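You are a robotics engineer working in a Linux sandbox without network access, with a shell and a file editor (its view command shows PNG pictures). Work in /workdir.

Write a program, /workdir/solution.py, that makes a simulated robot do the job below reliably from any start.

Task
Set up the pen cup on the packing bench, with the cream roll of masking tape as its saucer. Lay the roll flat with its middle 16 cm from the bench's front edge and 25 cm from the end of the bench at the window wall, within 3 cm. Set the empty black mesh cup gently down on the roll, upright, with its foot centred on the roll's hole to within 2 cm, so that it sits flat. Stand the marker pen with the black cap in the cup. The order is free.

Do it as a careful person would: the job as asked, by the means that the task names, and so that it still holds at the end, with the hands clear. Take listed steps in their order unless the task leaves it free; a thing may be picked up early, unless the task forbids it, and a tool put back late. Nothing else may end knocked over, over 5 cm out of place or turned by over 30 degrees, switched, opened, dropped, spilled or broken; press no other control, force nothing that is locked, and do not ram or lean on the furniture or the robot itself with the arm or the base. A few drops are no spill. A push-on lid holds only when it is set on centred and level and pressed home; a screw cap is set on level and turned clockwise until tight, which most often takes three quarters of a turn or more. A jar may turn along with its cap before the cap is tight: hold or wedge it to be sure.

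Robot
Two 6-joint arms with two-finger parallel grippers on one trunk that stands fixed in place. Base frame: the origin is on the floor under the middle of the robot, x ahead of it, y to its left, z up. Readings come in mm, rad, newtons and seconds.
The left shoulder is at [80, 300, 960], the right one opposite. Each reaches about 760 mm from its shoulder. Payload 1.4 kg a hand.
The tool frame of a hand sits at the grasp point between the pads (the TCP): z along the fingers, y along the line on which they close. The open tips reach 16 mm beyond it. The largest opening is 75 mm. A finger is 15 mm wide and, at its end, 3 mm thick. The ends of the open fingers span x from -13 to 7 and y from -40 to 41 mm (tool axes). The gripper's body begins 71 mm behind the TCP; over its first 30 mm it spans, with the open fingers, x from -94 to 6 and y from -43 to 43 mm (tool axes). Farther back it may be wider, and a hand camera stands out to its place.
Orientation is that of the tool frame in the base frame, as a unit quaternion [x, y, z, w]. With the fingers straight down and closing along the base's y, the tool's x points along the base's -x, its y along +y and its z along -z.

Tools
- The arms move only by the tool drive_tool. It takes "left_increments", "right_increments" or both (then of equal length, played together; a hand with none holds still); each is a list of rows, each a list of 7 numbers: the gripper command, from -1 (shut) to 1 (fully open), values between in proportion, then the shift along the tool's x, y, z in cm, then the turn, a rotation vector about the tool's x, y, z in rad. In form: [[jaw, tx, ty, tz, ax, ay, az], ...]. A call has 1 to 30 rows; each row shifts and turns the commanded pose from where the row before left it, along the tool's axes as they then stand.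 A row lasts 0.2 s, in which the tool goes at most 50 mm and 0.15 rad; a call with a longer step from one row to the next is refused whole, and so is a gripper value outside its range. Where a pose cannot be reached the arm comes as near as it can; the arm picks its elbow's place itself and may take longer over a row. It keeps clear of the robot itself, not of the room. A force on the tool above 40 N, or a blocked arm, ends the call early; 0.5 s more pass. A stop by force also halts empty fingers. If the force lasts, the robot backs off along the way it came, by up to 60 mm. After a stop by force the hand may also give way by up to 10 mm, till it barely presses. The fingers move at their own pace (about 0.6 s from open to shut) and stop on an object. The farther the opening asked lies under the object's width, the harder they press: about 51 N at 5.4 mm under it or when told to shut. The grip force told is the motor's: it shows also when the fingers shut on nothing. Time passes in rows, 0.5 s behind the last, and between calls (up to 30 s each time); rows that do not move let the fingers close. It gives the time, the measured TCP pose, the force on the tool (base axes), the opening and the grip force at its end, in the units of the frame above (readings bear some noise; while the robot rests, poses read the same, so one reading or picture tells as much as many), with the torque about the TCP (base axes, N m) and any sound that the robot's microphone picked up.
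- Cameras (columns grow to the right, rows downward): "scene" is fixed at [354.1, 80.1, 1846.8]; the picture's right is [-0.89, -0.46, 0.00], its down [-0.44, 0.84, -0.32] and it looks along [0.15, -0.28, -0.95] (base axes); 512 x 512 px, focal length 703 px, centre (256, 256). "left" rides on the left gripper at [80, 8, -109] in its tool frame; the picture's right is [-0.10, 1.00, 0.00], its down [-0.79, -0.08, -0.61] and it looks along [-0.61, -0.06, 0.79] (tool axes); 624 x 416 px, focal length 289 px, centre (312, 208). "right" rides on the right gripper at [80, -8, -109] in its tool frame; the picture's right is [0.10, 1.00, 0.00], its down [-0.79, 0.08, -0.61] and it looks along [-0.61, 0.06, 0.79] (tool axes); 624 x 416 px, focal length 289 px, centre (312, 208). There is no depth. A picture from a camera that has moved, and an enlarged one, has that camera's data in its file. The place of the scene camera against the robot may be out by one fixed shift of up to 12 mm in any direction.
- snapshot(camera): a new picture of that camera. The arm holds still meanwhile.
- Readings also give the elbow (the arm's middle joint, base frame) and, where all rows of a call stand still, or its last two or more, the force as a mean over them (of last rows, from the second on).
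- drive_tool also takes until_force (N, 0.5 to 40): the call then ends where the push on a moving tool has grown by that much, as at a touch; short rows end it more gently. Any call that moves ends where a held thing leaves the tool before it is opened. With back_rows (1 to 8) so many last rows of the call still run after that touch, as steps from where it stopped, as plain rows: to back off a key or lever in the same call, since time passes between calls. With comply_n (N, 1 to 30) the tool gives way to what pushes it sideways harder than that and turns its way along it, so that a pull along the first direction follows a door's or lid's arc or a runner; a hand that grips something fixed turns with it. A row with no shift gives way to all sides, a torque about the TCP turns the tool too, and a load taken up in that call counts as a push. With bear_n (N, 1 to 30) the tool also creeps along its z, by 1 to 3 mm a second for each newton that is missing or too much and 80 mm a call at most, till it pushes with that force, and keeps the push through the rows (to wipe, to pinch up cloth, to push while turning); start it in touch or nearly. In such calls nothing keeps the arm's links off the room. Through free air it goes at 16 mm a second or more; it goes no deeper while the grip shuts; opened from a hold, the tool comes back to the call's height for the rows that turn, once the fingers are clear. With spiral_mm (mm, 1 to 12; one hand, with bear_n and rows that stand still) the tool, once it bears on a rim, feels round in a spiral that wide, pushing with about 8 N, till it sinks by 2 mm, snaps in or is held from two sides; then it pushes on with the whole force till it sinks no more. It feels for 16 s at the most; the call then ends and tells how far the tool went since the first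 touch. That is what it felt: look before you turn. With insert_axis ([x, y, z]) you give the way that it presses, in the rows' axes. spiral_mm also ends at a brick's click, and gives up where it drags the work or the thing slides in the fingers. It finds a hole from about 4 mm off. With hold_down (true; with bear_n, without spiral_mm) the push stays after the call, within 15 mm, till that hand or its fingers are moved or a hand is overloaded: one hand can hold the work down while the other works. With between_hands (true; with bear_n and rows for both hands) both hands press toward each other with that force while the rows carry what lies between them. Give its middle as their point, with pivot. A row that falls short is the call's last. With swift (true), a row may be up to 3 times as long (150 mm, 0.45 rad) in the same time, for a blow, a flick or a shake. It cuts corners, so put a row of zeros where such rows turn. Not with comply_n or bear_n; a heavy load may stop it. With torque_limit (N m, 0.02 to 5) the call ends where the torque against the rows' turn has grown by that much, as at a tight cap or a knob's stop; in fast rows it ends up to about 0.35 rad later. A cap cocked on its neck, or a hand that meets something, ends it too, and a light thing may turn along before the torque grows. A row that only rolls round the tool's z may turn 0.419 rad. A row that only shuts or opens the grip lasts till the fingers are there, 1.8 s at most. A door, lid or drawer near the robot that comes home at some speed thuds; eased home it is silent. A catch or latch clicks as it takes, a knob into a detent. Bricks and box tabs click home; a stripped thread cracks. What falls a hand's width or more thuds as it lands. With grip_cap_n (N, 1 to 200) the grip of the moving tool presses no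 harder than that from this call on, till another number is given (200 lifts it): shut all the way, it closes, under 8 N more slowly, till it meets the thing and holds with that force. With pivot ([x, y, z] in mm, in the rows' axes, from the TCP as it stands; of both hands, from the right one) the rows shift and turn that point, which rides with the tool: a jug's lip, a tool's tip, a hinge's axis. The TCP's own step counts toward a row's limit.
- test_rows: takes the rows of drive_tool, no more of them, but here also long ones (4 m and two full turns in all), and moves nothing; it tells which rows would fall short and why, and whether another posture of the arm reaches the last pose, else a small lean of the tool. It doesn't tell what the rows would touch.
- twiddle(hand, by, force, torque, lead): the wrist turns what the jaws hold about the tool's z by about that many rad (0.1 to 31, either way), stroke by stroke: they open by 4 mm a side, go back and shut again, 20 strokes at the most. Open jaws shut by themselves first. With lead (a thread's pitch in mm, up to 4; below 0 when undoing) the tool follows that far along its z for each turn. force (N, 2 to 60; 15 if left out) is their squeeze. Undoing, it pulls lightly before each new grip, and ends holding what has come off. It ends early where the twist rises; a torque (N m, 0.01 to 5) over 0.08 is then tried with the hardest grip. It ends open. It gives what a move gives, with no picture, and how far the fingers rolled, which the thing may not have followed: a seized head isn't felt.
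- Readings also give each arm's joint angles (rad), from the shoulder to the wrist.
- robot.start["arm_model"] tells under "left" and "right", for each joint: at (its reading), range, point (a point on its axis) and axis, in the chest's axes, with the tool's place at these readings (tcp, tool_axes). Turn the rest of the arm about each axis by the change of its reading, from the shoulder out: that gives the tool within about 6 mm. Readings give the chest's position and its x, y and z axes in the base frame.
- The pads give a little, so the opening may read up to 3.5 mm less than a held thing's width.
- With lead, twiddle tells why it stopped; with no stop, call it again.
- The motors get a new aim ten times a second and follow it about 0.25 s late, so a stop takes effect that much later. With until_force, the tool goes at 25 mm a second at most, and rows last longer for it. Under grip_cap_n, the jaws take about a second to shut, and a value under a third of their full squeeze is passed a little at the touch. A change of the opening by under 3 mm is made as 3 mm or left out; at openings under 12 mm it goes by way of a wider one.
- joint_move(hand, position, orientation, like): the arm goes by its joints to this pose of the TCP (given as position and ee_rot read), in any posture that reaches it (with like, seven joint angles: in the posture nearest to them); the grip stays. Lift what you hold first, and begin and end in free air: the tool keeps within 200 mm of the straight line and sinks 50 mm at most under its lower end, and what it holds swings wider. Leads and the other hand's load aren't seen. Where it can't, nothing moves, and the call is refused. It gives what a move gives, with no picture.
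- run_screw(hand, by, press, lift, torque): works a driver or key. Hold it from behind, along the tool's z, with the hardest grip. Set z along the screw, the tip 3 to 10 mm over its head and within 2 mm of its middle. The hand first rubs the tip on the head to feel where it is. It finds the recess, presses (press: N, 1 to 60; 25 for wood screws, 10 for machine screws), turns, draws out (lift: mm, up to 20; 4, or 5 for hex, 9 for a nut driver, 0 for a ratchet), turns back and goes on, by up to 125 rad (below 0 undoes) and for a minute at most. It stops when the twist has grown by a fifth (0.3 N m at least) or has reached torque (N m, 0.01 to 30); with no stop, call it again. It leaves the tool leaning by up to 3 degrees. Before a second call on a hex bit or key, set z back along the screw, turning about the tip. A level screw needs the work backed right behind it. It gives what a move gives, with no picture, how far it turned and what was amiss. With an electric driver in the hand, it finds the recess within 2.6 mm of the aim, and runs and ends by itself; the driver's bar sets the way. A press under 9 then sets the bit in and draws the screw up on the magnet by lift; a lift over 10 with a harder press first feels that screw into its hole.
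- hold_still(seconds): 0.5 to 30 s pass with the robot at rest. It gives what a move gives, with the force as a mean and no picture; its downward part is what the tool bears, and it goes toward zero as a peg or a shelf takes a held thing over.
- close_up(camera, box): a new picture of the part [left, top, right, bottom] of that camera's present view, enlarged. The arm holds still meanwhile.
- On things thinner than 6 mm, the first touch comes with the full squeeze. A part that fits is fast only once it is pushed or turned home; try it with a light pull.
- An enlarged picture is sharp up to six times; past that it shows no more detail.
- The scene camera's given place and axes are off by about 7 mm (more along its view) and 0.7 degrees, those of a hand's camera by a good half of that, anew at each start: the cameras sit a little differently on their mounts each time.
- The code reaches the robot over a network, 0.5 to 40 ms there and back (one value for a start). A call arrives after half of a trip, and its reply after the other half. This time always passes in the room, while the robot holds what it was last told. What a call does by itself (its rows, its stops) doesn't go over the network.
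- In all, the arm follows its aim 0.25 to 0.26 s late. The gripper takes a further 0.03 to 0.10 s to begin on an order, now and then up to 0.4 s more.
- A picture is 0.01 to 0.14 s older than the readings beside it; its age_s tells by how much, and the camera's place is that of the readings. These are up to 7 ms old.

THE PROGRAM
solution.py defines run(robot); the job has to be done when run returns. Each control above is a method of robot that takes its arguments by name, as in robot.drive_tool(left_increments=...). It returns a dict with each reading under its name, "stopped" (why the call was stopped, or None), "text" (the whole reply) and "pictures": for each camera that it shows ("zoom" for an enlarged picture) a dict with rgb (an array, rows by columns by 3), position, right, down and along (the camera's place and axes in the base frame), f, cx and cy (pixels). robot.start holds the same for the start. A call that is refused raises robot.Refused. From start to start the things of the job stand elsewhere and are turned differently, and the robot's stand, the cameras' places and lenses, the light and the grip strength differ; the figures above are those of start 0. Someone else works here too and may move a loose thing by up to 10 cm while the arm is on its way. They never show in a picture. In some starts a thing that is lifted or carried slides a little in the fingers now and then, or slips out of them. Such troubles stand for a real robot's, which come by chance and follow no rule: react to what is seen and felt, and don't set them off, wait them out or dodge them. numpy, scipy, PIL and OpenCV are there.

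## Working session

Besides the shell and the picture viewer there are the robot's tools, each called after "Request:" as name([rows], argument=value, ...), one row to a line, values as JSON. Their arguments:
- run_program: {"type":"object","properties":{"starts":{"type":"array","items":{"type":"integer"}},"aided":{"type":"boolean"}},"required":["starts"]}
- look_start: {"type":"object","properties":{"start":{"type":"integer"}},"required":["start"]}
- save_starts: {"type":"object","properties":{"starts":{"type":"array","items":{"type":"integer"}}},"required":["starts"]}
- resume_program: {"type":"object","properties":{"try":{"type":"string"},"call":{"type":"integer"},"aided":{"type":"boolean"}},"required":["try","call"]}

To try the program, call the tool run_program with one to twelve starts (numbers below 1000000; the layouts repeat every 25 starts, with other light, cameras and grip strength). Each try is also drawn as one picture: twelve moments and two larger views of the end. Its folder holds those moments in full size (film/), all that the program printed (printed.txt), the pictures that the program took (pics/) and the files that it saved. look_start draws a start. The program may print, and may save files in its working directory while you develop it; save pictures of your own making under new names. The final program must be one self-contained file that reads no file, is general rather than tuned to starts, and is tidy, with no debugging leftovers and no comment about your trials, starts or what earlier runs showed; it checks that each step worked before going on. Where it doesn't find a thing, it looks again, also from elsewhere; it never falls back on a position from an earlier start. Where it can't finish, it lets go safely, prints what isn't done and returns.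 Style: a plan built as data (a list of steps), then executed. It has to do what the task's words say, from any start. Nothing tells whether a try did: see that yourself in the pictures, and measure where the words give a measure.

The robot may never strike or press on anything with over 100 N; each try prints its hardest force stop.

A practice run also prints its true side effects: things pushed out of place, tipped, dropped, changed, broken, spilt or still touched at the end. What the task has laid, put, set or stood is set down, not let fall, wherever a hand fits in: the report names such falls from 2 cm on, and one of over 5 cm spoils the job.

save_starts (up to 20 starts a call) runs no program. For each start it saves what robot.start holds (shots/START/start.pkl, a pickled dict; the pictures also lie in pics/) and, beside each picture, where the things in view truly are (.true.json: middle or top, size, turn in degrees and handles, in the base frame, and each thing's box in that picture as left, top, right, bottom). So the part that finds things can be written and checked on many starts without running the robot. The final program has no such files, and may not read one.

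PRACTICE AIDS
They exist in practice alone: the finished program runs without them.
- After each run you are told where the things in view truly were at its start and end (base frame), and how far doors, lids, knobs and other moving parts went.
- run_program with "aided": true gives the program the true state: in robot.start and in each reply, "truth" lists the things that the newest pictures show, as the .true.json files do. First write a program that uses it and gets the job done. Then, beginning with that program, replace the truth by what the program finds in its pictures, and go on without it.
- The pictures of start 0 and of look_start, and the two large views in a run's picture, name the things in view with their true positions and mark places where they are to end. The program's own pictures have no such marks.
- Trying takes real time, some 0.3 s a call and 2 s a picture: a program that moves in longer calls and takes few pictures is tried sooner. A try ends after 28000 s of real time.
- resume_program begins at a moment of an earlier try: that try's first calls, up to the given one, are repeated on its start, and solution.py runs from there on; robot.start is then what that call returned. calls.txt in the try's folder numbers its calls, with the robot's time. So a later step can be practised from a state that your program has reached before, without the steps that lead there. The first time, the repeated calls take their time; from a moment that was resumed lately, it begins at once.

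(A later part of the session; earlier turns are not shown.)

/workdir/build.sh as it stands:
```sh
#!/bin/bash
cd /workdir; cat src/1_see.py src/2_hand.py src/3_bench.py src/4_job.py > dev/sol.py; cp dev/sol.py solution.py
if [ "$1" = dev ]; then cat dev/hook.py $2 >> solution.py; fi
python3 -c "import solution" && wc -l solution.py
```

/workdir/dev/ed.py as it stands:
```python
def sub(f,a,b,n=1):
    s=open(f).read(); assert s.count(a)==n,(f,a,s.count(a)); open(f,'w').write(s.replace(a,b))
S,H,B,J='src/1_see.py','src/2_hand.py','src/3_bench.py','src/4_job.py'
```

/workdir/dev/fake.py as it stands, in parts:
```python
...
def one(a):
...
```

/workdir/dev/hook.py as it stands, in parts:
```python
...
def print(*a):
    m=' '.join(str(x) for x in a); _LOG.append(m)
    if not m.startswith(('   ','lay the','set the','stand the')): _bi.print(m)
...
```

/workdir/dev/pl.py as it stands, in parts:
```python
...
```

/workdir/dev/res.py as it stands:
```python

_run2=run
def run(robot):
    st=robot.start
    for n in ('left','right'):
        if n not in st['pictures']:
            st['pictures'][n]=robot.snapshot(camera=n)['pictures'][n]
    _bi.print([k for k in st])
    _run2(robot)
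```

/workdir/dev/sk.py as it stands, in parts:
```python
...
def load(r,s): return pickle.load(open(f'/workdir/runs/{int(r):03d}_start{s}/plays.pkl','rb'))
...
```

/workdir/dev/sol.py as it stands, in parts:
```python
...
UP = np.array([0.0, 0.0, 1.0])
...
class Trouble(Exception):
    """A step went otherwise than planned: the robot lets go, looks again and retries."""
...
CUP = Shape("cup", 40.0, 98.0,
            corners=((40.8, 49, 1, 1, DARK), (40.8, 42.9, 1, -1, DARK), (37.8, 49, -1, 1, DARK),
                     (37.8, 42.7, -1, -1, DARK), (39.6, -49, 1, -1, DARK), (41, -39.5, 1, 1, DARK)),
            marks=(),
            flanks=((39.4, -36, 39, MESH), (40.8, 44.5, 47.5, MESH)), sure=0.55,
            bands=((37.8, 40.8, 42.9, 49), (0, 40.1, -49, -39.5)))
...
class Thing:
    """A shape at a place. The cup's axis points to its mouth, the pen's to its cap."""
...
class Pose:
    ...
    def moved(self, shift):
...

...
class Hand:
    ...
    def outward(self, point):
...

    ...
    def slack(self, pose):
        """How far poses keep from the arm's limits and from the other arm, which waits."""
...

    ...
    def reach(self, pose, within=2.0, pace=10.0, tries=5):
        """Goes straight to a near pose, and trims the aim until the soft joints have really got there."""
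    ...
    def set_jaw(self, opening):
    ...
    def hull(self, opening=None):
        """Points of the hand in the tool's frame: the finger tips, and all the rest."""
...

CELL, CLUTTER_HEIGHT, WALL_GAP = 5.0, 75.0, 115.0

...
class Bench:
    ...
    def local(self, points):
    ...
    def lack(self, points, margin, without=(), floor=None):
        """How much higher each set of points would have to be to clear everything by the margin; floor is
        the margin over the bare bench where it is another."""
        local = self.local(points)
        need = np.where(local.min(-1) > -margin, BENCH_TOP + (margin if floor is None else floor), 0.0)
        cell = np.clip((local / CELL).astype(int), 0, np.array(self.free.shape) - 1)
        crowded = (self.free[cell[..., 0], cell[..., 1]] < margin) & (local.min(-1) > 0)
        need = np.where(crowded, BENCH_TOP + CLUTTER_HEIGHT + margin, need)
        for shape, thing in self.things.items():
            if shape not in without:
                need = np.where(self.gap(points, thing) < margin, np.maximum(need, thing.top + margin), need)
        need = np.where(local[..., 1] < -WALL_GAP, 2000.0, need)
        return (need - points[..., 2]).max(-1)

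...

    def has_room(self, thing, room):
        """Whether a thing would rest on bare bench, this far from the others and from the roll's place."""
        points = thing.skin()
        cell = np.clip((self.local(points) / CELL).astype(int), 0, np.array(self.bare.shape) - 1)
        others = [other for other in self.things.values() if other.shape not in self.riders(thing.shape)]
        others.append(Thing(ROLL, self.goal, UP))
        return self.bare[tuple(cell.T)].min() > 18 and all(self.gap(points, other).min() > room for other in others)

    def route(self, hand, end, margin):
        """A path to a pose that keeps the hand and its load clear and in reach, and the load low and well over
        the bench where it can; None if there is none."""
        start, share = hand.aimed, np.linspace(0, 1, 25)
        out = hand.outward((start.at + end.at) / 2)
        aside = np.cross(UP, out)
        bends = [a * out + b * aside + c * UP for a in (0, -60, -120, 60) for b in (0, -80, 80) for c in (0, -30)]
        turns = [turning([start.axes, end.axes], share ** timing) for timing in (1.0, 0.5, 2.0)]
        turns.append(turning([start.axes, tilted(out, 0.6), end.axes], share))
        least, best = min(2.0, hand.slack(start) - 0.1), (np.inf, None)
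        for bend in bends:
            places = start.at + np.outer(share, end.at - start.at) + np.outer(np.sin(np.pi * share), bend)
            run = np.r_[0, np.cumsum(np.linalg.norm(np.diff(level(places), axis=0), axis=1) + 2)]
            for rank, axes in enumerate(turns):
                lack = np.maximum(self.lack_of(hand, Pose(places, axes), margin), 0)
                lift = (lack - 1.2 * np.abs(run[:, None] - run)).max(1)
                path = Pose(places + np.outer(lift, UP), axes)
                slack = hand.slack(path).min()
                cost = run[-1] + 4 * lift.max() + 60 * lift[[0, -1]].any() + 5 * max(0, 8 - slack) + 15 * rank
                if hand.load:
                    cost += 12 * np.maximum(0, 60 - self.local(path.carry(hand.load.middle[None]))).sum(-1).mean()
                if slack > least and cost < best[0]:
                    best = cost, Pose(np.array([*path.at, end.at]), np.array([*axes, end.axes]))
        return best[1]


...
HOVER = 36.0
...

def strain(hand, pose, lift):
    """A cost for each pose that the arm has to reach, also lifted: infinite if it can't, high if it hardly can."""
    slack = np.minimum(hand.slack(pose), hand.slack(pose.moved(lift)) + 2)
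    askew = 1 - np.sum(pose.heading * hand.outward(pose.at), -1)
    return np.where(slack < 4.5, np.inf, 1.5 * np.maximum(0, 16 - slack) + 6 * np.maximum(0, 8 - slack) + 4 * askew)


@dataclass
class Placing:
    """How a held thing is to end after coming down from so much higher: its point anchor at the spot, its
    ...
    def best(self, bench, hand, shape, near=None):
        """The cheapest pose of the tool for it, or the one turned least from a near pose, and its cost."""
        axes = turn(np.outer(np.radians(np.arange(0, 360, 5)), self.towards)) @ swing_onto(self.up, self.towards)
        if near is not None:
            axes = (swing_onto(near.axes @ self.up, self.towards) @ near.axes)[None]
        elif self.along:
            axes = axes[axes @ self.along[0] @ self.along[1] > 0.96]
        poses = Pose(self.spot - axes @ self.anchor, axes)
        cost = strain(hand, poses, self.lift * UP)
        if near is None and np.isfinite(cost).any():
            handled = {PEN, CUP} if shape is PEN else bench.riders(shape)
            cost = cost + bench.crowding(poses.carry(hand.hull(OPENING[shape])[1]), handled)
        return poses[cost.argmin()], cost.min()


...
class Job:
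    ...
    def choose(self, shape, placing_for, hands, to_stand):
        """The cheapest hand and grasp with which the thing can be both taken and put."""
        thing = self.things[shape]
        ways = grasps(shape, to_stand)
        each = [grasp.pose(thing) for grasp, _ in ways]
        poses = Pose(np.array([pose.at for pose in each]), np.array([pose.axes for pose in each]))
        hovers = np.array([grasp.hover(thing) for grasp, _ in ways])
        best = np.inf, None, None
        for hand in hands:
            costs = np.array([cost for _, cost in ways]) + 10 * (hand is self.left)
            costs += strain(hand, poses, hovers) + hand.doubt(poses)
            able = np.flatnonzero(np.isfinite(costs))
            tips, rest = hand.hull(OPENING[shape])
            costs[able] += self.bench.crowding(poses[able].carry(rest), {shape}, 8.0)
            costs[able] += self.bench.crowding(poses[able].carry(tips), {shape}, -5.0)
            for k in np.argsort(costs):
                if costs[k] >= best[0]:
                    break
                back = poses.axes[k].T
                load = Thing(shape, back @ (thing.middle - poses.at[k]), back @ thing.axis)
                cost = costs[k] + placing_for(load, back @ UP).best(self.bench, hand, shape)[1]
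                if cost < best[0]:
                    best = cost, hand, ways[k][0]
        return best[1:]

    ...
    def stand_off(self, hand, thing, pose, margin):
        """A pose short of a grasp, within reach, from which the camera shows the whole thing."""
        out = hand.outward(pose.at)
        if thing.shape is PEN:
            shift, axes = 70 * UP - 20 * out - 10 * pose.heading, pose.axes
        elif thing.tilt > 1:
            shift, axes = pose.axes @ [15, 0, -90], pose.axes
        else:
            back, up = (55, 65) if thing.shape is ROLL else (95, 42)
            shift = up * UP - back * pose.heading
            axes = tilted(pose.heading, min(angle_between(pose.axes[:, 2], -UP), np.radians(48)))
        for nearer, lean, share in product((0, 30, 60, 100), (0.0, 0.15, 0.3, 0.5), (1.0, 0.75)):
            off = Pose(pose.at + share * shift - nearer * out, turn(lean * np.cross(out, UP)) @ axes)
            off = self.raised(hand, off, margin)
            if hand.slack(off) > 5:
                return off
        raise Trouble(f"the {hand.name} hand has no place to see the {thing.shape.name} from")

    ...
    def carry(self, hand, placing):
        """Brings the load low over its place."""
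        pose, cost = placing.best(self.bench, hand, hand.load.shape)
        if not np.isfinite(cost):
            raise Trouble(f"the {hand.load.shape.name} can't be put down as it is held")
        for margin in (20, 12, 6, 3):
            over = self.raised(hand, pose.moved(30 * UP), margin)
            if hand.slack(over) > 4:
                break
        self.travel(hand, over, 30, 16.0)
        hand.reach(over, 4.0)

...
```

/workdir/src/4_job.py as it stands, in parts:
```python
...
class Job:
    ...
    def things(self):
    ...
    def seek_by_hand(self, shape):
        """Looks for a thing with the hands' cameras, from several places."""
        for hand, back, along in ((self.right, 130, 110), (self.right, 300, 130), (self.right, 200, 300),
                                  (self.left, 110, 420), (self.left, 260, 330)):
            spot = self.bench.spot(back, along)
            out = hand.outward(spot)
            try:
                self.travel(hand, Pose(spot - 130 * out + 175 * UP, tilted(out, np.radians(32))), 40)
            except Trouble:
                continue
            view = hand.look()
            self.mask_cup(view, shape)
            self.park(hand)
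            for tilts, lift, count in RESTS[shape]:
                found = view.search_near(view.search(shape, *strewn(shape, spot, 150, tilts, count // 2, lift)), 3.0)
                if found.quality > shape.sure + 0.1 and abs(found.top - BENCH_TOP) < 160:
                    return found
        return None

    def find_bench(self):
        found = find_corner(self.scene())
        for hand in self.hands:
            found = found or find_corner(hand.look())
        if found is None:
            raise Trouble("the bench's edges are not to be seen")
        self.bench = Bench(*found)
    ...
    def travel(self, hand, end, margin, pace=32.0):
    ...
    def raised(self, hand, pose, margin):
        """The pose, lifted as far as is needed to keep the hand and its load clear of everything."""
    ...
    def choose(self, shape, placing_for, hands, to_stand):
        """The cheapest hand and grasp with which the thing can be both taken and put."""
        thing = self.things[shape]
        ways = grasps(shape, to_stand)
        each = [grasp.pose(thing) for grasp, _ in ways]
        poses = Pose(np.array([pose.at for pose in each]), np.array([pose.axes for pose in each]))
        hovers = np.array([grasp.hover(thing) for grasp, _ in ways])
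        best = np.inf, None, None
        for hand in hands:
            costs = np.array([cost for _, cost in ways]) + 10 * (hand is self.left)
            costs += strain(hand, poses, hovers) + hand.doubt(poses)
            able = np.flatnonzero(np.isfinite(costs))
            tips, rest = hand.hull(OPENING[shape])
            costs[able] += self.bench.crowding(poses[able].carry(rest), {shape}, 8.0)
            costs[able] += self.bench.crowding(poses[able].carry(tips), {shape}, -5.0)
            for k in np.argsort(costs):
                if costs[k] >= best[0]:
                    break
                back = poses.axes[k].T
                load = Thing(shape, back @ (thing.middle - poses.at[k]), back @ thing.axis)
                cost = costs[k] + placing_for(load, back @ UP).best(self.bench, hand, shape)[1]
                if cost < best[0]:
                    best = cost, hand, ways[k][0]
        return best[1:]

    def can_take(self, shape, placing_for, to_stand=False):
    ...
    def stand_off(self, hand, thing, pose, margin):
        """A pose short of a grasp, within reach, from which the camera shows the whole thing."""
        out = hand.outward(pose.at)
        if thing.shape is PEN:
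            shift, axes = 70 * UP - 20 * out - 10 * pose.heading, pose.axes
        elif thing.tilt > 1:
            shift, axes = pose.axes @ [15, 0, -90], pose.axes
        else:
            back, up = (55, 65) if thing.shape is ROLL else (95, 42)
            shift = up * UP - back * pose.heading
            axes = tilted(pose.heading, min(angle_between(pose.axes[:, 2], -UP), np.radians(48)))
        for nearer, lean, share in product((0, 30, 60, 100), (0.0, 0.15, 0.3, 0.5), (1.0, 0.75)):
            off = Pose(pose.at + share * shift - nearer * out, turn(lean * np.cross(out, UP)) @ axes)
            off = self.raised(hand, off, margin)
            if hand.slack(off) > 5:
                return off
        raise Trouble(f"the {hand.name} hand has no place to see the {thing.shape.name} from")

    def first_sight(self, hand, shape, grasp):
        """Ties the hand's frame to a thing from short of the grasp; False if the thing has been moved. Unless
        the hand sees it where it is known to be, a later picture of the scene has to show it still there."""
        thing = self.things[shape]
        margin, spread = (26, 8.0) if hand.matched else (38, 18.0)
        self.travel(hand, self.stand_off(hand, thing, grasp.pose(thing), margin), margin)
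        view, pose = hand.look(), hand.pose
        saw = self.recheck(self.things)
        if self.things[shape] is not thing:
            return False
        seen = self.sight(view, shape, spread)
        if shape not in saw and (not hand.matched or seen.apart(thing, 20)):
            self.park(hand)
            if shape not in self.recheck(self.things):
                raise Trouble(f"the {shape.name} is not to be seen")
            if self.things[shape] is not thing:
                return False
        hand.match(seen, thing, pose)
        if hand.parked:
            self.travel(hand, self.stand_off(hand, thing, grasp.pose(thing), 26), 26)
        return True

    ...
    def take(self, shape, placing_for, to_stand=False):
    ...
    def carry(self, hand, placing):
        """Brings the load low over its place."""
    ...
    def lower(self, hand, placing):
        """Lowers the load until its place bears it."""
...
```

```bash
cd /workdir; grep -v '^      ' runs/025_start137/log.txt | cut -c1-200 | sed -n '/set the cup/,/stand the pen/p' | cut -c1-190
```

```text
set the cup on the roll
   [52 t168] choose: right tilt 38 turn 300 side 1
the right hand has no place to see the cup from
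   [62 t179] survey: corner [ 390.1 -308.1] -0.4 dz -11.3 cup [ 54.  145.6] z890 t90 roll [156.7 248.5] z862 t0 pen [ 28.6 367.7] z859 t90 stands False TRUE roll[549, -49, 862]t0 cup[446, -1
set the cup on the roll
   [62 t179] choose: right tilt 56 turn 300 side 1
   [66 t191] recheck: saw pen roll cup
   [66 t191] match: right cup d[-7.8  5.7  8. ] 6.2deg bias [-5.4 16.1 15. ] twist [ 1.5 -2.3  0.2] mounts 4
   [66 t191] choose: right tilt 44 turn 290 side 1
   NOWAY from [ 382.3 -210.4  988.2] sl 7.4 to [ 425.3 -245.4  920.3] z [0.81, 0.37, -0.45] sl 18.5 lack 1068 load None tag None
there is no clear way for the right hand
   [75 t200] survey: corner [ 390.1 -308.1] -0.4 dz -11.3 cup [ 54.  145.6] z890 t90 roll [156.7 248.5] z862 t0 pen [ 28.6 367.7] z859 t90 stands False TRUE roll[549, -49, 862]t0 cup[446, -1
set the cup on the roll
   [75 t200] choose: right tilt 50 turn 300 side 1
   [79 t211] recheck: saw pen roll cup
   [79 t211] match: right cup d[-1.5 -3.3  0.1] 1.4deg bias [-6.6 12.4 15.2] twist [ 1.4 -2.6  0.3] mounts 5
   [79 t211] choose: right tilt 50 turn 300 side 1
   [82 t215] match: right cup d[-1.6 -3.2 -0.6] 1.0deg bias [-8.2  9.2 14.6] twist [ 1.4 -2.6  0.3] mounts 5
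   [86 t219] match: right cup d[0.1 0.  0.6] 1.2deg bias [-8.2  9.2 15.2] twist [ 1.5 -2.5  0.3] mounts 5
   [86 t219] sink: miss [ 1.2 -0.7 -0.1] [ 0.4 -0.2 -0.1] lag [-3.9 -5.3 -3.9] F 2.9
   [87 t220] set_jaw: 0 -> 6.0
   [90 t224] check_load: [ 31.9 -38.9  29.3] [-0.766, 0.023, -0.642] tilt 88.9 err [0.5 0.7 0.9] open 5.8 TRUE roll[549, -49, 862]t0 cup[441, -156, 912]t89 pen[419, 70, 859]t0
   [91 t224] recheck: saw pen roll
   [94 t230] check_load: [ 33.1 -37.2  29.8] [-0.788, 0.014, -0.616] tilt 2.5 err [ 8.7 12.1 -7.1] open 5.8 TRUE roll[549, -49, 862]t0 cup[544, -60, 958]t8 pen[419, 70, 859]t0
   [95 t230] recheck: saw pen roll
   [108 t241] sink: miss [-1.1  0.2 -1.3] [ 0.1 -0.3 -0. ] lag [-7.9 -4.6 -6.1] F 0.8
   release pen pot fell [-2. -1. -3.]
   [115 t248] survey: corner [ 390.1 -308.1] -0.4 dz -11.3 cup [149.9 238.4] z924 t0 roll [156.8 248.5] z862 t0 pen [ 28.6 367.7] z859 t90 stands False TRUE roll[549, -49, 862]t0 cup[542, -6
set the cup on the roll
   [115 t248] choose: right tilt 40 turn 30 side 1
   [119 t255] recheck: saw pen roll cup
   [119 t255] match: right cup d[14.2 14.1  0.1] 5.6deg bias [ 0.6 16.3  5.5] twist [ 3.2  2.7 -1. ] mounts 5
   [119 t255] choose: right tilt 38 turn 30 side 1
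   [121 t258] match: right cup d[-0.8 -0.   2. ] 0.7deg bias [-0.6 15.4  7.7] twist [ 3.5  3.3 -1.2] mounts 5
   [123 t261] sink: miss [-0.5  0.4 -3.4] [-0.4  0.9  0.1] lag [-3.  -2.2 -8.9] F 1.8
   [124 t261] match: right cup d[ 0.3 -1.3  1.3] 0.5deg bias [-0.3 14.6  8.7] twist [ 3.2  3.1 -1. ] mounts 5
   [126 t262] sink: miss [-0.6  0.3 -1.4] [0.2 0.9 0.1] lag [ -3.3  -2.5 -10.2] F 1.3
   [127 t264] set_jaw: 0 -> 5.1
   [130 t267] check_load: [ 24.6 -37.9  38.3] [-0.615, 0.025, -0.788] tilt 1.2 err [-0.3  1.4 -0. ] open 5.1 TRUE roll[549, -49, 862]t0 cup[537, -62, 947]t1 pen[419, 70, 859]t0
   [131 t267] recheck: saw pen roll
   [134 t269] check_load: [ 24.7 -38.1  38.3] [-0.614, 0.027, -0.789] tilt 0.2 err [-0.7  0.4 -0.5] open 5.1 TRUE roll[549, -49, 862]t0 cup[555, -49, 954]t0 pen[419, 70, 859]t0
   [135 t269] recheck: saw pen roll
   [140 t274] sink: miss [2.8 0.9 2.5] [-0.3  0.6 -0.1] lag [ -5.3  -3.1 -14.1] F 1.7
   release pen pot fell [0. 0. 0.]
   [148 t282] survey: corner [ 390.1 -308.1] -0.4 dz -11.3 cup [163.8 249.7] z924 t0 roll [156.7 248.4] z862 t0 pen [ 28.6 367.7] z859 t90 stands False TRUE roll[549, -49, 862]t0 cup[556, -4
stand the pen in the cup
```

View /workdir/runs/025_start137/film.png

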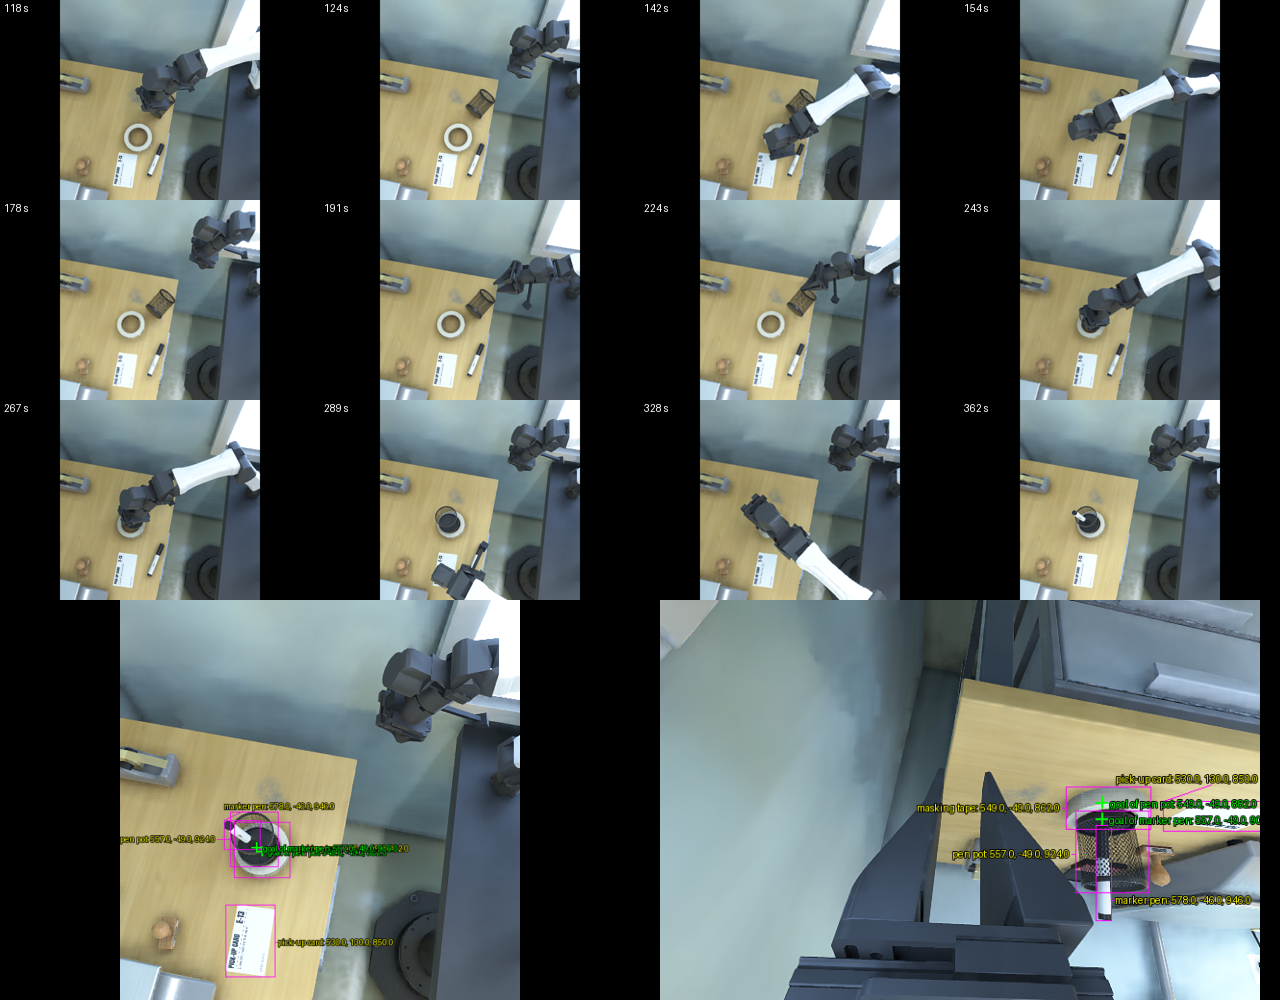

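```bash
cd /workdir && python3 - <<'EOF'
import sys; sys.path.insert(0,'dev')
from ed import *
sub(J,'''                if cost < best[0]:
                    best = cost, hand, ways[k][0]
        return best[1:]
''','''                if cost < best[0] and self.can_come_over(hand, thing, poses[k], hovers[k]):
                    best = cost, hand, ways[k][0]
        return best[1:]

    def can_come_over(self, hand, thing, pose, hover):
        return hand.slack(self.raised(hand, pose.moved(hover), 3)) > 3 and self.stand_off(hand, thing, pose, 38)
''')
sub(J,'''        """A pose short of a grasp, within reach, from which the camera shows the whole thing."""''','''        """A pose short of a grasp, within reach, from which the camera shows the whole thing, if there is one."""''')
sub(J,'''        raise Trouble(f"the {hand.name} hand has no place to see the {thing.shape.name} from")
''','''        return None

    def go_to_see(self, hand, thing, grasp, margin):
        pose = self.stand_off(hand, thing, grasp.pose(thing), margin)
        if pose is None:
            raise Trouble(f"the {hand.name} hand has no place to see the {thing.shape.name} from")
        self.travel(hand, pose, margin)
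''')
sub(J,'''        self.travel(hand, self.stand_off(hand, thing, grasp.pose(thing), margin), margin)
''','''        self.go_to_see(hand, thing, grasp, margin)
''')
sub(J,'''            self.travel(hand, self.stand_off(hand, thing, grasp.pose(thing), 26), 26)
''','''            self.go_to_see(hand, thing, grasp, 26)
''')
EOF
cat > dev/tip.py <<'EOF'

_sc=Job.set_cup
def _set_cup(s):
    if _S.get('tipped'): return _sc(s)
    rng=np.random.default_rng(int(abs(s.things[CUP].middle[0]*1000)))
    for _ in range(300):
        y=rng.uniform(0,2*np.pi); a=np.array([np.cos(y),np.sin(y),0])
        spot=s.bench.spot(rng.uniform(90,320),rng.uniform(70,330))+42*UP
        if not s.bench.has_room(Thing(CUP,spot,a),12): continue
        pf=lambda load,up: Placing(load.middle,load.axis,spot,a,HOVER)
        if s.can_take(CUP,pf): break
    _bi.print('HARNESS lays cup at',s.bench.local(spot).round(),'yaw',round(np.degrees(y)))
    hand,up=s.take(CUP,pf); s.carry(hand,pf(hand.load,up)); s.lower(hand,pf(hand.load,up))
    _S['tipped']=True
    s.things[CUP],hand.load=hand.held,None
    hand.set_jaw(36.); hand.reach(hand.pose.moved(40*a+5*UP),6.,6.); hand.reach(hand.pose.moved(40*UP),6.,6.)
    hand.matched=False; hand.failed=[]
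Job.set_cup=_set_cup
EOF
./build.sh dev dev/tip.py; time python3 dev/flie.py 40 | cut -c1-150 | grep -v "^ok .* 3 \[\]" 
```

```text
1630 solution.py
BAD 37 [238.  50.] D570 yaw-112 None 16 [('take the cup where it is', 7)]
BAD 25 [291. 218.] D658 yaw-49 None 16 [('take the cup where it is', 7)]
BAD 1 [289. 184.] D584 yaw-32 None 16 [('take the cup where it is', 7)]
BAD 13 [194. 356.] D607 yaw-29 None 16 [('take the cup where it is', 7)]
BAD 11 [265. 319.] D632 yaw-20 None 16 [('take the cup where it is', 7)]
BAD 20 [164. 131.] D511 yaw-20 None 16 [('take the cup where it is', 7)]
BAD 28 [300. 236.] D673 yaw-9 None 16 [('take the cup where it is', 7)]
BAD 32 [269. 294.] D667 yaw-2 None 16 [('take the cup where it is', 7)]
BAD 19 [281. 268.] D667 yaw-2 None 16 [('take the cup where it is', 7)]
BAD 4 [365. 311.] D672 yaw2 None 16 [('take the cup where it is', 7)]
BAD 2 [288. 106.] D627 yaw10 None 16 [('take the cup where it is', 7)]
BAD 15 [307.  41.] D639 yaw12 None 16 [('take the cup where it is', 7)]
ok 28 40
real	0m35.330s
user	1m7.871s
sys	0m0.593s
```

Request:
run_program(starts=[50,51,53,54,61,63], aided=true)

```text
start 50: the program ran to its end; ended at 217 s after 182 calls; force stops 0; side effects: none; picture: runs/026_start50/film.png
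truly, at the start (base frame, mm): masking tape middle [522.0, -182.0, 862.0], turned -156.0 degrees; pen pot middle [665.0, -205.0, 899.0], turned 38.0 degrees; marker pen middle [406.0, -24.0, 859.0], turned -87.0 degrees; pick-up card middle [530.0, 130.0, 850.0], turned -86.0 degrees; rubber stamp middle [690.0, 150.0, 889.0], turned -82.0 degrees; top drawer middle [611.0, 30.0, 641.0], slid to 0.0 (shut 0.0, open 328.0); parcel scale middle [805.0, 400.0, 1060.0], turned -90.0 degrees
truly, at the end (base frame, mm): masking tape middle [556.0, -50.0, 862.0], turned -142.0 degrees; pen pot middle [562.0, -56.0, 924.0], turned -96.0 degrees; marker pen middle [578.0, -69.0, 947.0], turned 132.0 degrees; pick-up card middle [530.0, 130.0, 850.0], turned -86.0 degrees
truly, parts that move: top drawer slides from 0 (shut) to 328 (open) mm: 0 at the start, 0 to 0 on the way, 0 at the end; parcel scale tare button slides from 0 (shut) to 2 (open) mm: -0 at the start, -0 to -0 on the way, -0 at the end; ink pad lid turns from 0 (shut) to 170 (open) degrees: 170 at the start, 170 to 170 on the way, 170 at the end; second drawer slides from 0 (shut) to 328 (open) mm: 0 at the start, 0 to 0 on the way, 0 at the end
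HARNESS lays cup at [104. 123.] yaw 202
the cup has been moved by 60 mm
the cup has been moved by 21 mm
all done
cpu 33.4 calls 182 pics 64

start 51: the program ran to its end; ended at 221 s after 193 calls; force stops 0; side effects: none; picture: runs/026_start51/film.png
truly, at the start (base frame, mm): masking tape middle [393.0, -219.0, 862.0], turned -79.0 degrees; pen pot middle [655.0, -268.0, 899.0], turned -34.0 degrees; marker pen middle [382.0, -38.0, 859.0], turned 95.0 degrees; parcel scale tare button middle [556.0, 290.0, 914.0], slid to -0.0 (shut 0.0, open 2.0); pick-up card middle [480.0, 80.0, 850.0], turned -86.0 degrees; rubber stamp middle [640.0, 100.0, 889.0], turned -82.0 degrees; parcel scale middle [755.0, 350.0, 1060.0], turned -90.0 degrees; top drawer middle [561.0, -20.0, 641.0], slid to 0.0 (shut 0.0, open 328.0)
truly, at the end (base frame, mm): masking tape middle [505.0, -99.0, 862.0], turned -68.0 degrees; pen pot middle [514.0, -99.0, 924.0], turned 30.0 degrees; marker pen middle [532.0, -99.0, 946.0], turned 174.0 degrees; parcel scale tare button middle [556.0, 290.0, 914.0], slid to -0.0 (shut 0.0, open 2.0); pick-up card middle [480.0, 80.0, 850.0], turned -86.0 degrees
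truly, parts that move: parcel scale tare button slides from 0 (shut) to 2 (open) mm: -0 at the start, -0 to -0 on the way, -0 at the end; top drawer slides from 0 (shut) to 328 (open) mm: 0 at the start, 0 to 0 on the way, 0 at the end; ink pad lid turns from 0 (shut) to 170 (open) degrees: 170 at the start, 170 to 170 on the way, 170 at the end; second drawer slides from 0 (shut) to 328 (open) mm: 0 at the start, 0 to 0 on the way, 0 at the end
HARNESS lays cup at [280. 175.] yaw 242
all done
cpu 30.3 calls 193 pics 61

start 53: the program ran to its end; ended at 143 s after 121 calls; force stops 0; side effects: pen pot tipped; picture: runs/026_start53/film.png
truly, at the start (base frame, mm): masking tape middle [517.0, -199.0, 862.0], turned -42.0 degrees; pen pot middle [705.0, -50.0, 899.0], turned -156.0 degrees; marker pen middle [434.0, 21.0, 859.0], turned 104.0 degrees; pick-up card middle [530.0, 130.0, 850.0], turned -86.0 degrees; rubber stamp middle [690.0, 150.0, 889.0], turned -82.0 degrees; top drawer middle [611.0, 30.0, 641.0], slid to 0.0 (shut 0.0, open 328.0); parcel scale middle [805.0, 400.0, 1060.0], turned -90.0 degrees
truly, at the end (base frame, mm): masking tape middle [554.0, -48.0, 862.0], turned -33.0 degrees; pen pot middle [675.0, -172.0, 890.0], turned 156.0 degrees; marker pen middle [434.0, 21.0, 859.0], turned 104.0 degrees; parcel scale tare button middle [606.0, 340.0, 914.0], slid to -0.0 (shut 0.0, open 2.0); pick-up card middle [530.0, 130.0, 850.0], turned -86.0 degrees
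truly, parts that move: top drawer slides from 0 (shut) to 328 (open) mm: 0 at the start, 0 to 0 on the way, 0 at the end; parcel scale tare button slides from 0 (shut) to 2 (open) mm: -0 at the start, -0 to -0 on the way, -0 at the end; ink pad lid turns from 0 (shut) to 170 (open) degrees: 170 at the start, 170 to 170 on the way, 170 at the end; second drawer slides from 0 (shut) to 328 (open) mm: 0 at the start, 0 to 0 on the way, 0 at the end
HARNESS lays cup at [245. 131.] yaw 64
the right hand doesn't get where it is sent
no hand can take the cup where it is
no hand can take the cup where it is
no hand can take the cup where it is
no hand can take the cup where it is
no hand can take the cup where it is
no hand can take the cup where it is
not done: set the cup on the roll
not done: stand the pen in the cup
cpu 51.4 calls 121 pics 63

start 54: the program ran to its end; ended at 101 s after 85 calls; force stops 0; side effects: pen pot tipped; picture: runs/026_start54/film.png
truly, at the start (base frame, mm): masking tape middle [490.0, -133.0, 862.0], turned 3.0 degrees; pen pot middle [679.0, -91.0, 899.0], turned -10.0 degrees; marker pen middle [360.0, -28.0, 859.0], turned -88.0 degrees; parcel scale tare button middle [506.0, 340.0, 914.0], slid to -0.0 (shut 0.0, open 2.0); pick-up card middle [430.0, 130.0, 850.0], turned -86.0 degrees; rubber stamp middle [590.0, 150.0, 889.0], turned -82.0 degrees; parcel scale middle [705.0, 400.0, 1060.0], turned -90.0 degrees; tape dispenser middle [750.0, -180.0, 886.0], turned 0.0 degrees; ink pad middle [754.0, 130.0, 857.0], turned -90.0 degrees
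truly, at the end (base frame, mm): masking tape middle [452.0, -51.0, 862.0], turned 8.0 degrees; pen pot middle [393.0, -180.0, 890.0], turned -17.0 degrees; marker pen middle [360.0, -28.0, 859.0], turned -88.0 degrees; parcel scale tare button middle [506.0, 340.0, 914.0], slid to -0.0 (shut 0.0, open 2.0); pick-up card middle [430.0, 130.0, 850.0], turned -86.0 degrees; tape dispenser middle [750.0, -180.0, 886.0], turned 0.0 degrees; rubber stamp middle [590.0, 150.0, 889.0], turned -82.0 degrees; parcel scale middle [705.0, 400.0, 1060.0], turned -90.0 degrees
truly, parts that move: parcel scale tare button slides from 0 (shut) to 2 (open) mm: -0 at the start, -0 to -0 on the way, -0 at the end; ink pad lid turns from 0 (shut) to 170 (open) degrees: 170 at the start, 170 to 170 on the way, 170 at the end
HARNESS lays cup at [ 99. 119.] yaw 256
there is no clear way for the right hand
there is no clear way for the right hand
there is no clear way for the right hand
not done: set the cup on the roll
not done: stand the pen in the cup
cpu 12.7 calls 85 pics 27

start 61: the program ran to its end; ended at 270 s after 240 calls; force stops 0; side effects: none; picture: runs/026_start61/film.png
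truly, at the start (base frame, mm): masking tape middle [499.0, -211.0, 862.0], turned 12.0 degrees; pen pot middle [684.0, -85.0, 899.0], turned 152.0 degrees; marker pen middle [387.0, -82.0, 859.0], turned 99.0 degrees; pick-up card middle [480.0, 130.0, 850.0], turned -86.0 degrees; rubber stamp middle [640.0, 150.0, 889.0], turned -82.0 degrees; parcel scale middle [755.0, 400.0, 1060.0], turned -90.0 degrees; top drawer middle [561.0, 30.0, 641.0], slid to 0.0 (shut 0.0, open 328.0); tape dispenser middle [800.0, -180.0, 886.0], turned 0.0 degrees
truly, at the end (base frame, mm): masking tape middle [503.0, -51.0, 862.0], turned 36.0 degrees; pen pot middle [511.0, -49.0, 924.0], turned -178.0 degrees; marker pen middle [528.0, -38.0, 946.0], turned -149.0 degrees; pick-up card middle [480.0, 130.0, 850.0], turned -86.0 degrees
truly, parts that move: top drawer slides from 0 (shut) to 328 (open) mm: 0 at the start, 0 to 0 on the way, 0 at the end; parcel scale tare button slides from 0 (shut) to 2 (open) mm: -0 at the start, -0 to -0 on the way, -0 at the end; ink pad lid turns from 0 (shut) to 170 (open) degrees: 170 at the start, 170 to 170 on the way, 170 at the end; second drawer slides from 0 (shut) to 328 (open) mm: 0 at the start, 0 to 0 on the way, 0 at the end
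the roll has been moved by 61 mm
HARNESS lays cup at [284. 179.] yaw 134
all done
cpu 35.5 calls 240 pics 74

start 63: the program ran to its end; ended at 255 s after 215 calls; force stops 0; side effects: none; picture: runs/026_start63/film.png
truly, at the start (base frame, mm): masking tape middle [448.0, -249.0, 862.0], turned -155.0 degrees; pen pot middle [691.0, -153.0, 899.0], turned -8.0 degrees; marker pen middle [410.0, -66.0, 859.0], turned -85.0 degrees; parcel scale tare button middle [606.0, 290.0, 914.0], slid to -0.0 (shut 0.0, open 2.0); pick-up card middle [530.0, 80.0, 850.0], turned -86.0 degrees; rubber stamp middle [690.0, 100.0, 889.0], turned -82.0 degrees; parcel scale middle [805.0, 350.0, 1060.0], turned -90.0 degrees; calculator middle [539.0, 15.0, 600.0], turned -60.0 degrees
truly, at the end (base frame, mm): masking tape middle [555.0, -99.0, 862.0], turned -145.0 degrees; pen pot middle [566.0, -97.0, 924.0], turned 26.0 degrees; marker pen middle [585.0, -96.0, 946.0], turned -177.0 degrees; parcel scale tare button middle [606.0, 290.0, 914.0], slid to -0.0 (shut 0.0, open 2.0)
truly, parts that move: parcel scale tare button slides from 0 (shut) to 2 (open) mm: -0 at the start, -0 to -0 on the way, -0 at the end; top drawer slides from 0 (shut) to 328 (open) mm: 0 at the start, 0 to 0 on the way, 0 at the end; ink pad lid turns from 0 (shut) to 170 (open) degrees: 170 at the start, 170 to 170 on the way, 170 at the end; second drawer slides from 0 (shut) to 328 (open) mm: 0 at the start, 0 to 0 on the way, 0 at the end
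HARNESS lays cup at [233. 147.] yaw 212
all done
cpu 34.9 calls 215 pics 73
```

```bash
cd /workdir; for s in 53 54; do grep -v '^      ' runs/026_start$s/log.txt | sed -n '/set the cup/,$p' | cut -c1-200 | sed -n '9,24p'; echo; done; python3 dev/pl.py 26 54 78 90 | cut -c1-190; for s in 50 51 61 63; do grep -h "fell\|check_load" runs/026_start$s/log.txt | grep -v "roll\[.*88[0-9]\]" | sed 's/.*tilt/tilt/; s/open.*cup/cup/; s/ pen\[.*//' | tr '\n' '|' | cut -c1-600; echo; done
```

```text
   [61 t66] match: right cup d[-0.  -0.5  0.4] 0.0deg bias [-3.6 16.3  9.3] twist [ 1.6  1.6 -3. ] mounts 5
   [63 t68] reach: miss [-0.7  0.1 -5.3] [-0.1  0.7 -0.2] lag [ 1.9 -2.3 -9. ]
   [64 t68] sink: miss [-2.   0.1 -1.1] [-0.2  1.2 -0.3] lag [  0.6  -2.3 -10.4] F -0.4
   [65 t69] set_jaw: 0 -> 5.5
   [68 t73] check_load: [47.9 37.5 13.4] [-0.969, -0.02, -0.246] tilt 1.7 err [0.6 0.2 1.8] open 5.5 TRUE roll[554, -48, 862]t0 cup[697, -51, 921]t2 pen[434, 21, 859]t0
   [76 t84] sink: miss [-0.7  0.2  0.1] [-0.3  0.2 -0. ] lag [ 0.8 -2.1 -1. ] F 1.3
   ** TRUE MOVE pen pot [646.0, -164.0, 900.0] yaw 157.0 -> [650.0, -165.0, 890.0] yaw 157.0 call 76 tag None
   ** TRUE MOVE pen pot [650.0, -165.0, 890.0] yaw 157.0 -> [675.0, -172.0, 890.0] yaw 156.0 call 77 tag None
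the right hand doesn't get where it is sent
   [90 t102] survey: corner [ 397.5 -307.6] 0.2 dz -0.4 cup [281.2 124.9] z890 t90 roll [161.2 249.8] z862 t0 pen [ 41.1 318.4] z859 t90 stands False TRUE roll[554, -48, 862]t0 cup[675, -172, 890]t90 
set the cup on the roll
no hand can take the cup where it is
   [95 t102] survey: corner [ 397.5 -307.6] 0.2 dz -0.4 cup [281.2 124.9] z890 t90 roll [161.2 249.8] z862 t0 pen [ 41.1 318.4] z859 t90 stands False TRUE roll[554, -48, 862]t0 cup[675, -172, 890]t90 
set the cup on the roll
no hand can take the cup where it is
   [100 t102] survey: corner [ 397.5 -307.6] 0.2 dz -0.4 cup [281.2 124.9] z890 t90 roll [161.2 249.8] z862 t0 pen [ 41.1 318.4] z859 t90 stands False TRUE roll[554, -48, 862]t0 cup[675, -172, 890]t90

   [59 t62] match: right cup d[-1.2 -0.1  0.3] 0.9deg bias [-7.  10.6 12.2] twist [ 0.1  2.1 -0.4] mounts 5
   [61 t64] sink: miss [ 1.4  0.4 -0.3] [-0.2 -0.4 -0.1] lag [-0.1  1.8 -0.4] F 1.6
   [62 t65] set_jaw: 0 -> 5.8
   [66 t70] check_load: [ 41.4 -38.4  23.5] [-0.897, 0.026, -0.442] tilt 1.8 err [-0.3  0.9  1.3] open 5.8 TRUE roll[452, -51, 862]t0 cup[679, -92, 924]t2 pen[360, -28, 859]t0
   [76 t84] sink: miss [-0.3 -0.5  0.1] [ 0.1 -0.2 -0.1] lag [-1.3 -1.7 -5.6] F 2.3
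   NOWAY from [ 394.4 -280.3  973.1] sl 25.9 to [ 316.7 -300.5  992.8] z [0.45, 0.02, -0.89] sl 37.5 lack -123 load None tag survey
there is no clear way for the right hand
   NOWAY from [ 394.4 -280.3 1009.1] sl 23.6 to [ 316.7 -300.5  992.8] z [0.45, 0.02, -0.89] sl 37.5 lack -123 load None tag survey
there is no clear way for the right hand
   NOWAY from [ 394.4 -280.3 1045.1] sl 20.8 to [ 316.7 -300.5  992.8] z [0.45, 0.02, -0.89] sl 37.5 lack -123 load None tag survey
there is no clear way for the right hand
not done: set the cup on the roll
not done: stand the pen in the cup
cpu 12.7 calls 85 pics 27

78 r 9 read [ 387.5 -269.3  940.2] lag [ 0.1  0.4 -5.1] z [0.84, 0.22, -0.5] sl 14 q [-0.25, -0.3, 0.0, 2.8, -0.35, 1.14, 1.63] op 35.5 Fz -4.4 ([360.0, -28.0, 859.0], 0)
79 r 9 read [ 388.  -269.3  980.3] lag [ 0.6  0.4 -5. ] z [0.84, 0.22, -0.5] sl 26 q [-0.25, -0.44, 0.0, 2.69, -0.1, 1.14, 1.63] op 35.5 Fz -2.5 ([360.0, -28.0, 859.0], 0)
80 r 2 read [ 388.1 -269.3  980.4] lag [ 0.7  0.4 -4.9] z [0.84, 0.22, -0.5] sl 26 q [-0.25, -0.44, 0.0, 2.69, -0.1, 1.14, 1.63] op 35.5 Fz -2.2 ([360.0, -28.0, 859.0], 0)
81 r 9 read [ 389.  -269.9 1016.1] lag [ 1.6 -0.2 -5.2] z [0.84, 0.22, -0.5] sl 23 q [-0.25, -0.5, 0.0, 2.57, 0.08, 1.13, 1.63] op 35.5 Fz -4.0 ([360.0, -28.0, 859.0], 0)
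82 r 2 read [ 389.  -269.7 1016.2] lag [ 1.6  0.  -5.1] z [0.84, 0.22, -0.5] sl 23 q [-0.25, -0.5, 0.0, 2.57, 0.08, 1.14, 1.63] op 35.5 Fz -2.4 ([360.0, -28.0, 859.0], 0)
83 r 9 read [ 389.8 -270.2 1051.2] lag [ 2.4 -0.5 -6.1] z [0.84, 0.22, -0.5] sl 21 q [-0.25, -0.52, 0.0, 2.44, 0.24, 1.14, 1.63] op 35.5 Fz -3.4 ([360.0, -28.0, 859.0], 0)
84 r 2 read [ 389.8 -270.2 1051.3] lag [ 2.4 -0.5 -6. ] z [0.84, 0.22, -0.5] sl 21 q [-0.25, -0.52, 0.0, 2.44, 0.24, 1.13, 1.63] op 35.5 Fz -2.4 ([360.0, -28.0, 859.0], 0)
85 r 9 read [ 389.9 -270.7 1088.5] lag [ 2.5 -1.  -4.8] z [0.84, 0.22, -0.5] sl 21 q [-0.25, -0.53, 0.0, 2.3, 0.39, 1.13, 1.63] op 35.5 Fz -1.8 ([360.0, -28.0, 859.0], 0)
   release masking tape fell [ 0.  0. -1.]|tilt 1.4 err [-0.7 -0.   1.3] cup[587, -173, 921]t1|tilt 89.6 err [-1.2  1.5  1.5] cup[496, -175, 910]t87|tilt 0.1 err [-0.7  6.2 -3.5] cup[561, -56, 956]t2|   release pen pot fell [ 0. -1. -1.]|tilt 135.0 err [ 8.6 -3.7  4.5] cup[562, -56, 924]t0|tilt 167.8 err [-5.  -0.7  4.2] cup[562, -56, 924]t0|   release marker pen fell [ 2. -2.  0.]|

   release masking tape fell [ 0.  0. -1.]|tilt 0.6 err [-1.4  0.6 -0.1] cup[652, -268, 921]t0|tilt 90.9 err [ 0.4 -1.5  2. ] cup[624, -175, 910]t89|tilt 0.5 err [1.1 3.  1.9] cup[507, -101, 948]t1|   release pen pot fell [1. 0. 0.]|tilt 160.5 err [5.3 1.3 6.6] cup[514, -99, 924]t0|tilt 168.0 err [ 2.8 -1.8  1.9] cup[514, -99, 924]t0|   release marker pen fell [ 5. -1.  0.]|

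   release masking tape fell [ 0.  0. -1.]|tilt 0.4 err [-0.6  1.8  1. ] cup[684, -88, 921]t0|tilt 91.7 err [-0.8  3.1  2.3] cup[637, -122, 909]t89|tilt 3.4 err [ 9.3  3.3 -0. ] cup[501, -55, 952]t4|   release pen pot fell [-3.  2. -2.]|tilt 0.6 err [0.3 0.4 0.8] cup[499, -52, 952]t1|tilt 0.6 err [ 1.4 -1.6  0.1] cup[506, -50, 952]t1|   release pen pot fell [0. 0. 0.]|tilt 152.1 err [-1.6  2.9 13. ] cup[511, -49, 924]t0|tilt 167.9 err [-0.8 -3.3  3.9] cup[511, -49, 924]t0|   release marker pen fell [ 2.  3. -1.]|

   release masking tape fell [ 0.  0. -1.]|tilt 2.3 err [-0.6 -1.4  0.7] cup[690, -150, 923]t2|tilt 89.5 err [-0.6 -0.7  2.3] cup[624, -200, 913]t88|tilt 1.0 err [3.  3.6 2.8] cup[552, -101, 947]t1|   release pen pot fell [ 0. -1.  0.]|tilt 2.0 err [-1.4 -2.7  1.1] cup[551, -102, 947]t2|tilt 0.7 err [-1.9 -2.8  0.2] cup[560, -97, 951]t1|   release pen pot fell [0. 0. 0.]|tilt 148.0 err [ 6.9 -5.6  3.5] cup[566, -97, 924]t0|tilt 167.1 err [ 1.  -0.6  2.3] cup[566, -97, 924]t0|   release marker pen fell [ 5.  0. -1.]|
```

```bash
cd /workdir && python3 - <<'EOF'
import sys; sys.path.insert(0,'dev')
from ed import *
sub(B,'''        need = np.where(local[..., 1] < -WALL_GAP, 2000.0, need)
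''','')
sub(B,'CELL, CLUTTER_HEIGHT, WALL_GAP = 5.0, 75.0, 115.0','CELL, CLUTTER_HEIGHT, WALL_GAP = 5.0, 75.0, 120.0')
sub(B,'''    def has_room(self, thing, room):''','''    def slack(self, hand, pose):
        """How far poses keep from the arm's limits, from the other arm and from the window wall."""
        off_wall = self.local(pose.carry(hand.hull()[1]))[..., 1].min(-1) + WALL_GAP
        return np.minimum(hand.slack(pose), off_wall)

    def strain(self, hand, pose, lift):
        """A cost for each pose that the arm has to reach, also lifted: infinite if it can't, high if it hardly can."""
        slack = np.minimum(self.slack(hand, pose), self.slack(hand, pose.moved(lift)) + 2)
        askew = 1 - np.sum(pose.heading * hand.outward(pose.at), -1)
        return np.where(slack < 4.5, np.inf, 1.5 * np.maximum(0, 16 - slack) + 6 * np.maximum(0, 8 - slack) + 4 * askew)

    def has_room(self, thing, room):''')
sub(B,'''def strain(hand, pose, lift):
    """A cost for each pose that the arm has to reach, also lifted: infinite if it can't, high if it hardly can."""
    slack = np.minimum(hand.slack(pose), hand.slack(pose.moved(lift)) + 2)
    askew = 1 - np.sum(pose.heading * hand.outward(pose.at), -1)
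    return np.where(slack < 4.5, np.inf, 1.5 * np.maximum(0, 16 - slack) + 6 * np.maximum(0, 8 - slack) + 4 * askew)


''','')
sub(B,'least, best = min(2.0, hand.slack(start) - 0.1), (np.inf, None)','least, best = min(2.0, self.slack(hand, start) - 0.1), (np.inf, None)')
sub(B,'slack = hand.slack(path).min()','slack = self.slack(hand, path).min()')
sub(B,'cost = strain(hand, poses, self.lift * UP)','cost = bench.strain(hand, poses, self.lift * UP)')
sub(J,'costs += strain(hand, poses, hovers)','costs += self.bench.strain(hand, poses, hovers)')
sub(J,'''        return hand.slack(self.raised(hand, pose.moved(hover), 3)) > 3 and self.stand_off(hand, thing, pose, 38)
''','''        over = self.raised(hand, pose.moved(hover), 3)
        return self.bench.slack(hand, over) > 3 and self.stand_off(hand, thing, pose, 38) is not None
''')
sub(J,'if hand.slack(off) > 5:','if self.bench.slack(hand, off) > 5:')
sub(J,'if hand.slack(over) > 4:','if self.bench.slack(hand, over) > 4:')
EOF
./build.sh dev dev/res.py; grep -n "hand.slack\|strain(" dev/sol.py; awk 'length>120' dev/sol.py; python3 dev/flie.py 40 | cut -c1-150 | grep -v "^ok .* 3 \[\]" | grep -v None;  time python3 dev/fake.py 0 7 2>&1 | cut -c1-200
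```

```text
1625 solution.py
768:        return np.minimum(hand.slack(pose), off_wall)
770:    def strain(self, hand, pose, lift):
900:        cost = bench.strain(hand, poses, self.lift * UP)
1179:            costs += self.bench.strain(hand, poses, hovers) + hand.doubt(poses)
ok 28 40
ok  10 0  ('r', 2, 12, -1) 4 []
ok  10 1 cup->[335.3 132.9] ('r', 2, 16, -1) 4 []
ok  10 3 roll->[158.   83.5] ('r', 2, 12, -1) 4 []
BAD 7 4 cup->[396.3 242.8] None 17 [('no hand can take the cup where it is', 7)]
ok  10 4 cup->[193.9  77.6] ('r', 2, 12, -1) 4 []
ok  21 4 cup->[354.9 152.7] ('l', 2, -8, 1) 6 [('there is no clear way for the right hand', 1)]
ok  1 5 pen->[ 74.7 364.5] ('r', -2, 8, -1) 4 []
ok  10 6 roll->[144.3  73.5] ('r', 6, 12, -1) 4 []
bad 1
real	3m42.157s
user	7m16.501s
sys	0m2.577s
```

Request:
resume_program(try="023_start137", call=49, aided=true)

```text
start 137: the program ran to its end; ended at 172 s after 111 calls; force stops 0; side effects: none; picture: runs/027_start137/film.png
truly, at the start (base frame, mm): masking tape middle [445.0, -238.0, 862.0], turned -15.0 degrees; pen pot middle [700.0, -222.0, 899.0], turned 178.0 degrees; marker pen middle [419.0, 70.0, 859.0], turned -102.0 degrees; pick-up card middle [530.0, 130.0, 850.0], turned -86.0 degrees; rubber stamp middle [690.0, 150.0, 889.0], turned -82.0 degrees; calculator middle [539.0, 65.0, 600.0], turned -60.0 degrees; top drawer middle [611.0, 30.0, 641.0], slid to 0.0 (shut 0.0, open 328.0); parcel scale middle [805.0, 400.0, 1060.0], turned -90.0 degrees
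truly, at the end (base frame, mm): masking tape middle [557.0, -50.0, 862.0], turned 10.0 degrees; pen pot middle [567.0, -57.0, 924.0], turned -163.0 degrees; marker pen middle [586.0, -69.0, 947.0], turned 148.0 degrees; pick-up card middle [530.0, 130.0, 850.0], turned -86.0 degrees
truly, parts that move: top drawer slides from 0 (shut) to 328 (open) mm: 0 at the start, 0 to 0 on the way, 0 at the end; second drawer slides from 0 (shut) to 328 (open) mm: 0 at the start, 0 to 0 on the way, 0 at the end; parcel scale tare button slides from 0 (shut) to 2 (open) mm: -0 at the start, -0 to -0 on the way, -0 at the end; ink pad lid turns from 0 (shut) to 170 (open) degrees: 170 at the start, 170 to 170 on the way, 170 at the end
['stopped', 'text', 't', 'left_position', 'left_ee_rot', 'left_wrist_force', 'left_moment', 'left_opening', 'left_finger_force', 'left_joint angles', 'left_elbow', 'right_position', 'right_ee_rot', 'right_wrist_force', 'right_moment', 'right_opening', 'right_finger_force', 'right_joint angles', 'right_elbow', "right joints allow a turn about the tool's z of", 'chest position', 'chest axes', 'truth', 'pictures', 'arm_model']
all done
cpu 17.3 calls 109 pics 38
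```

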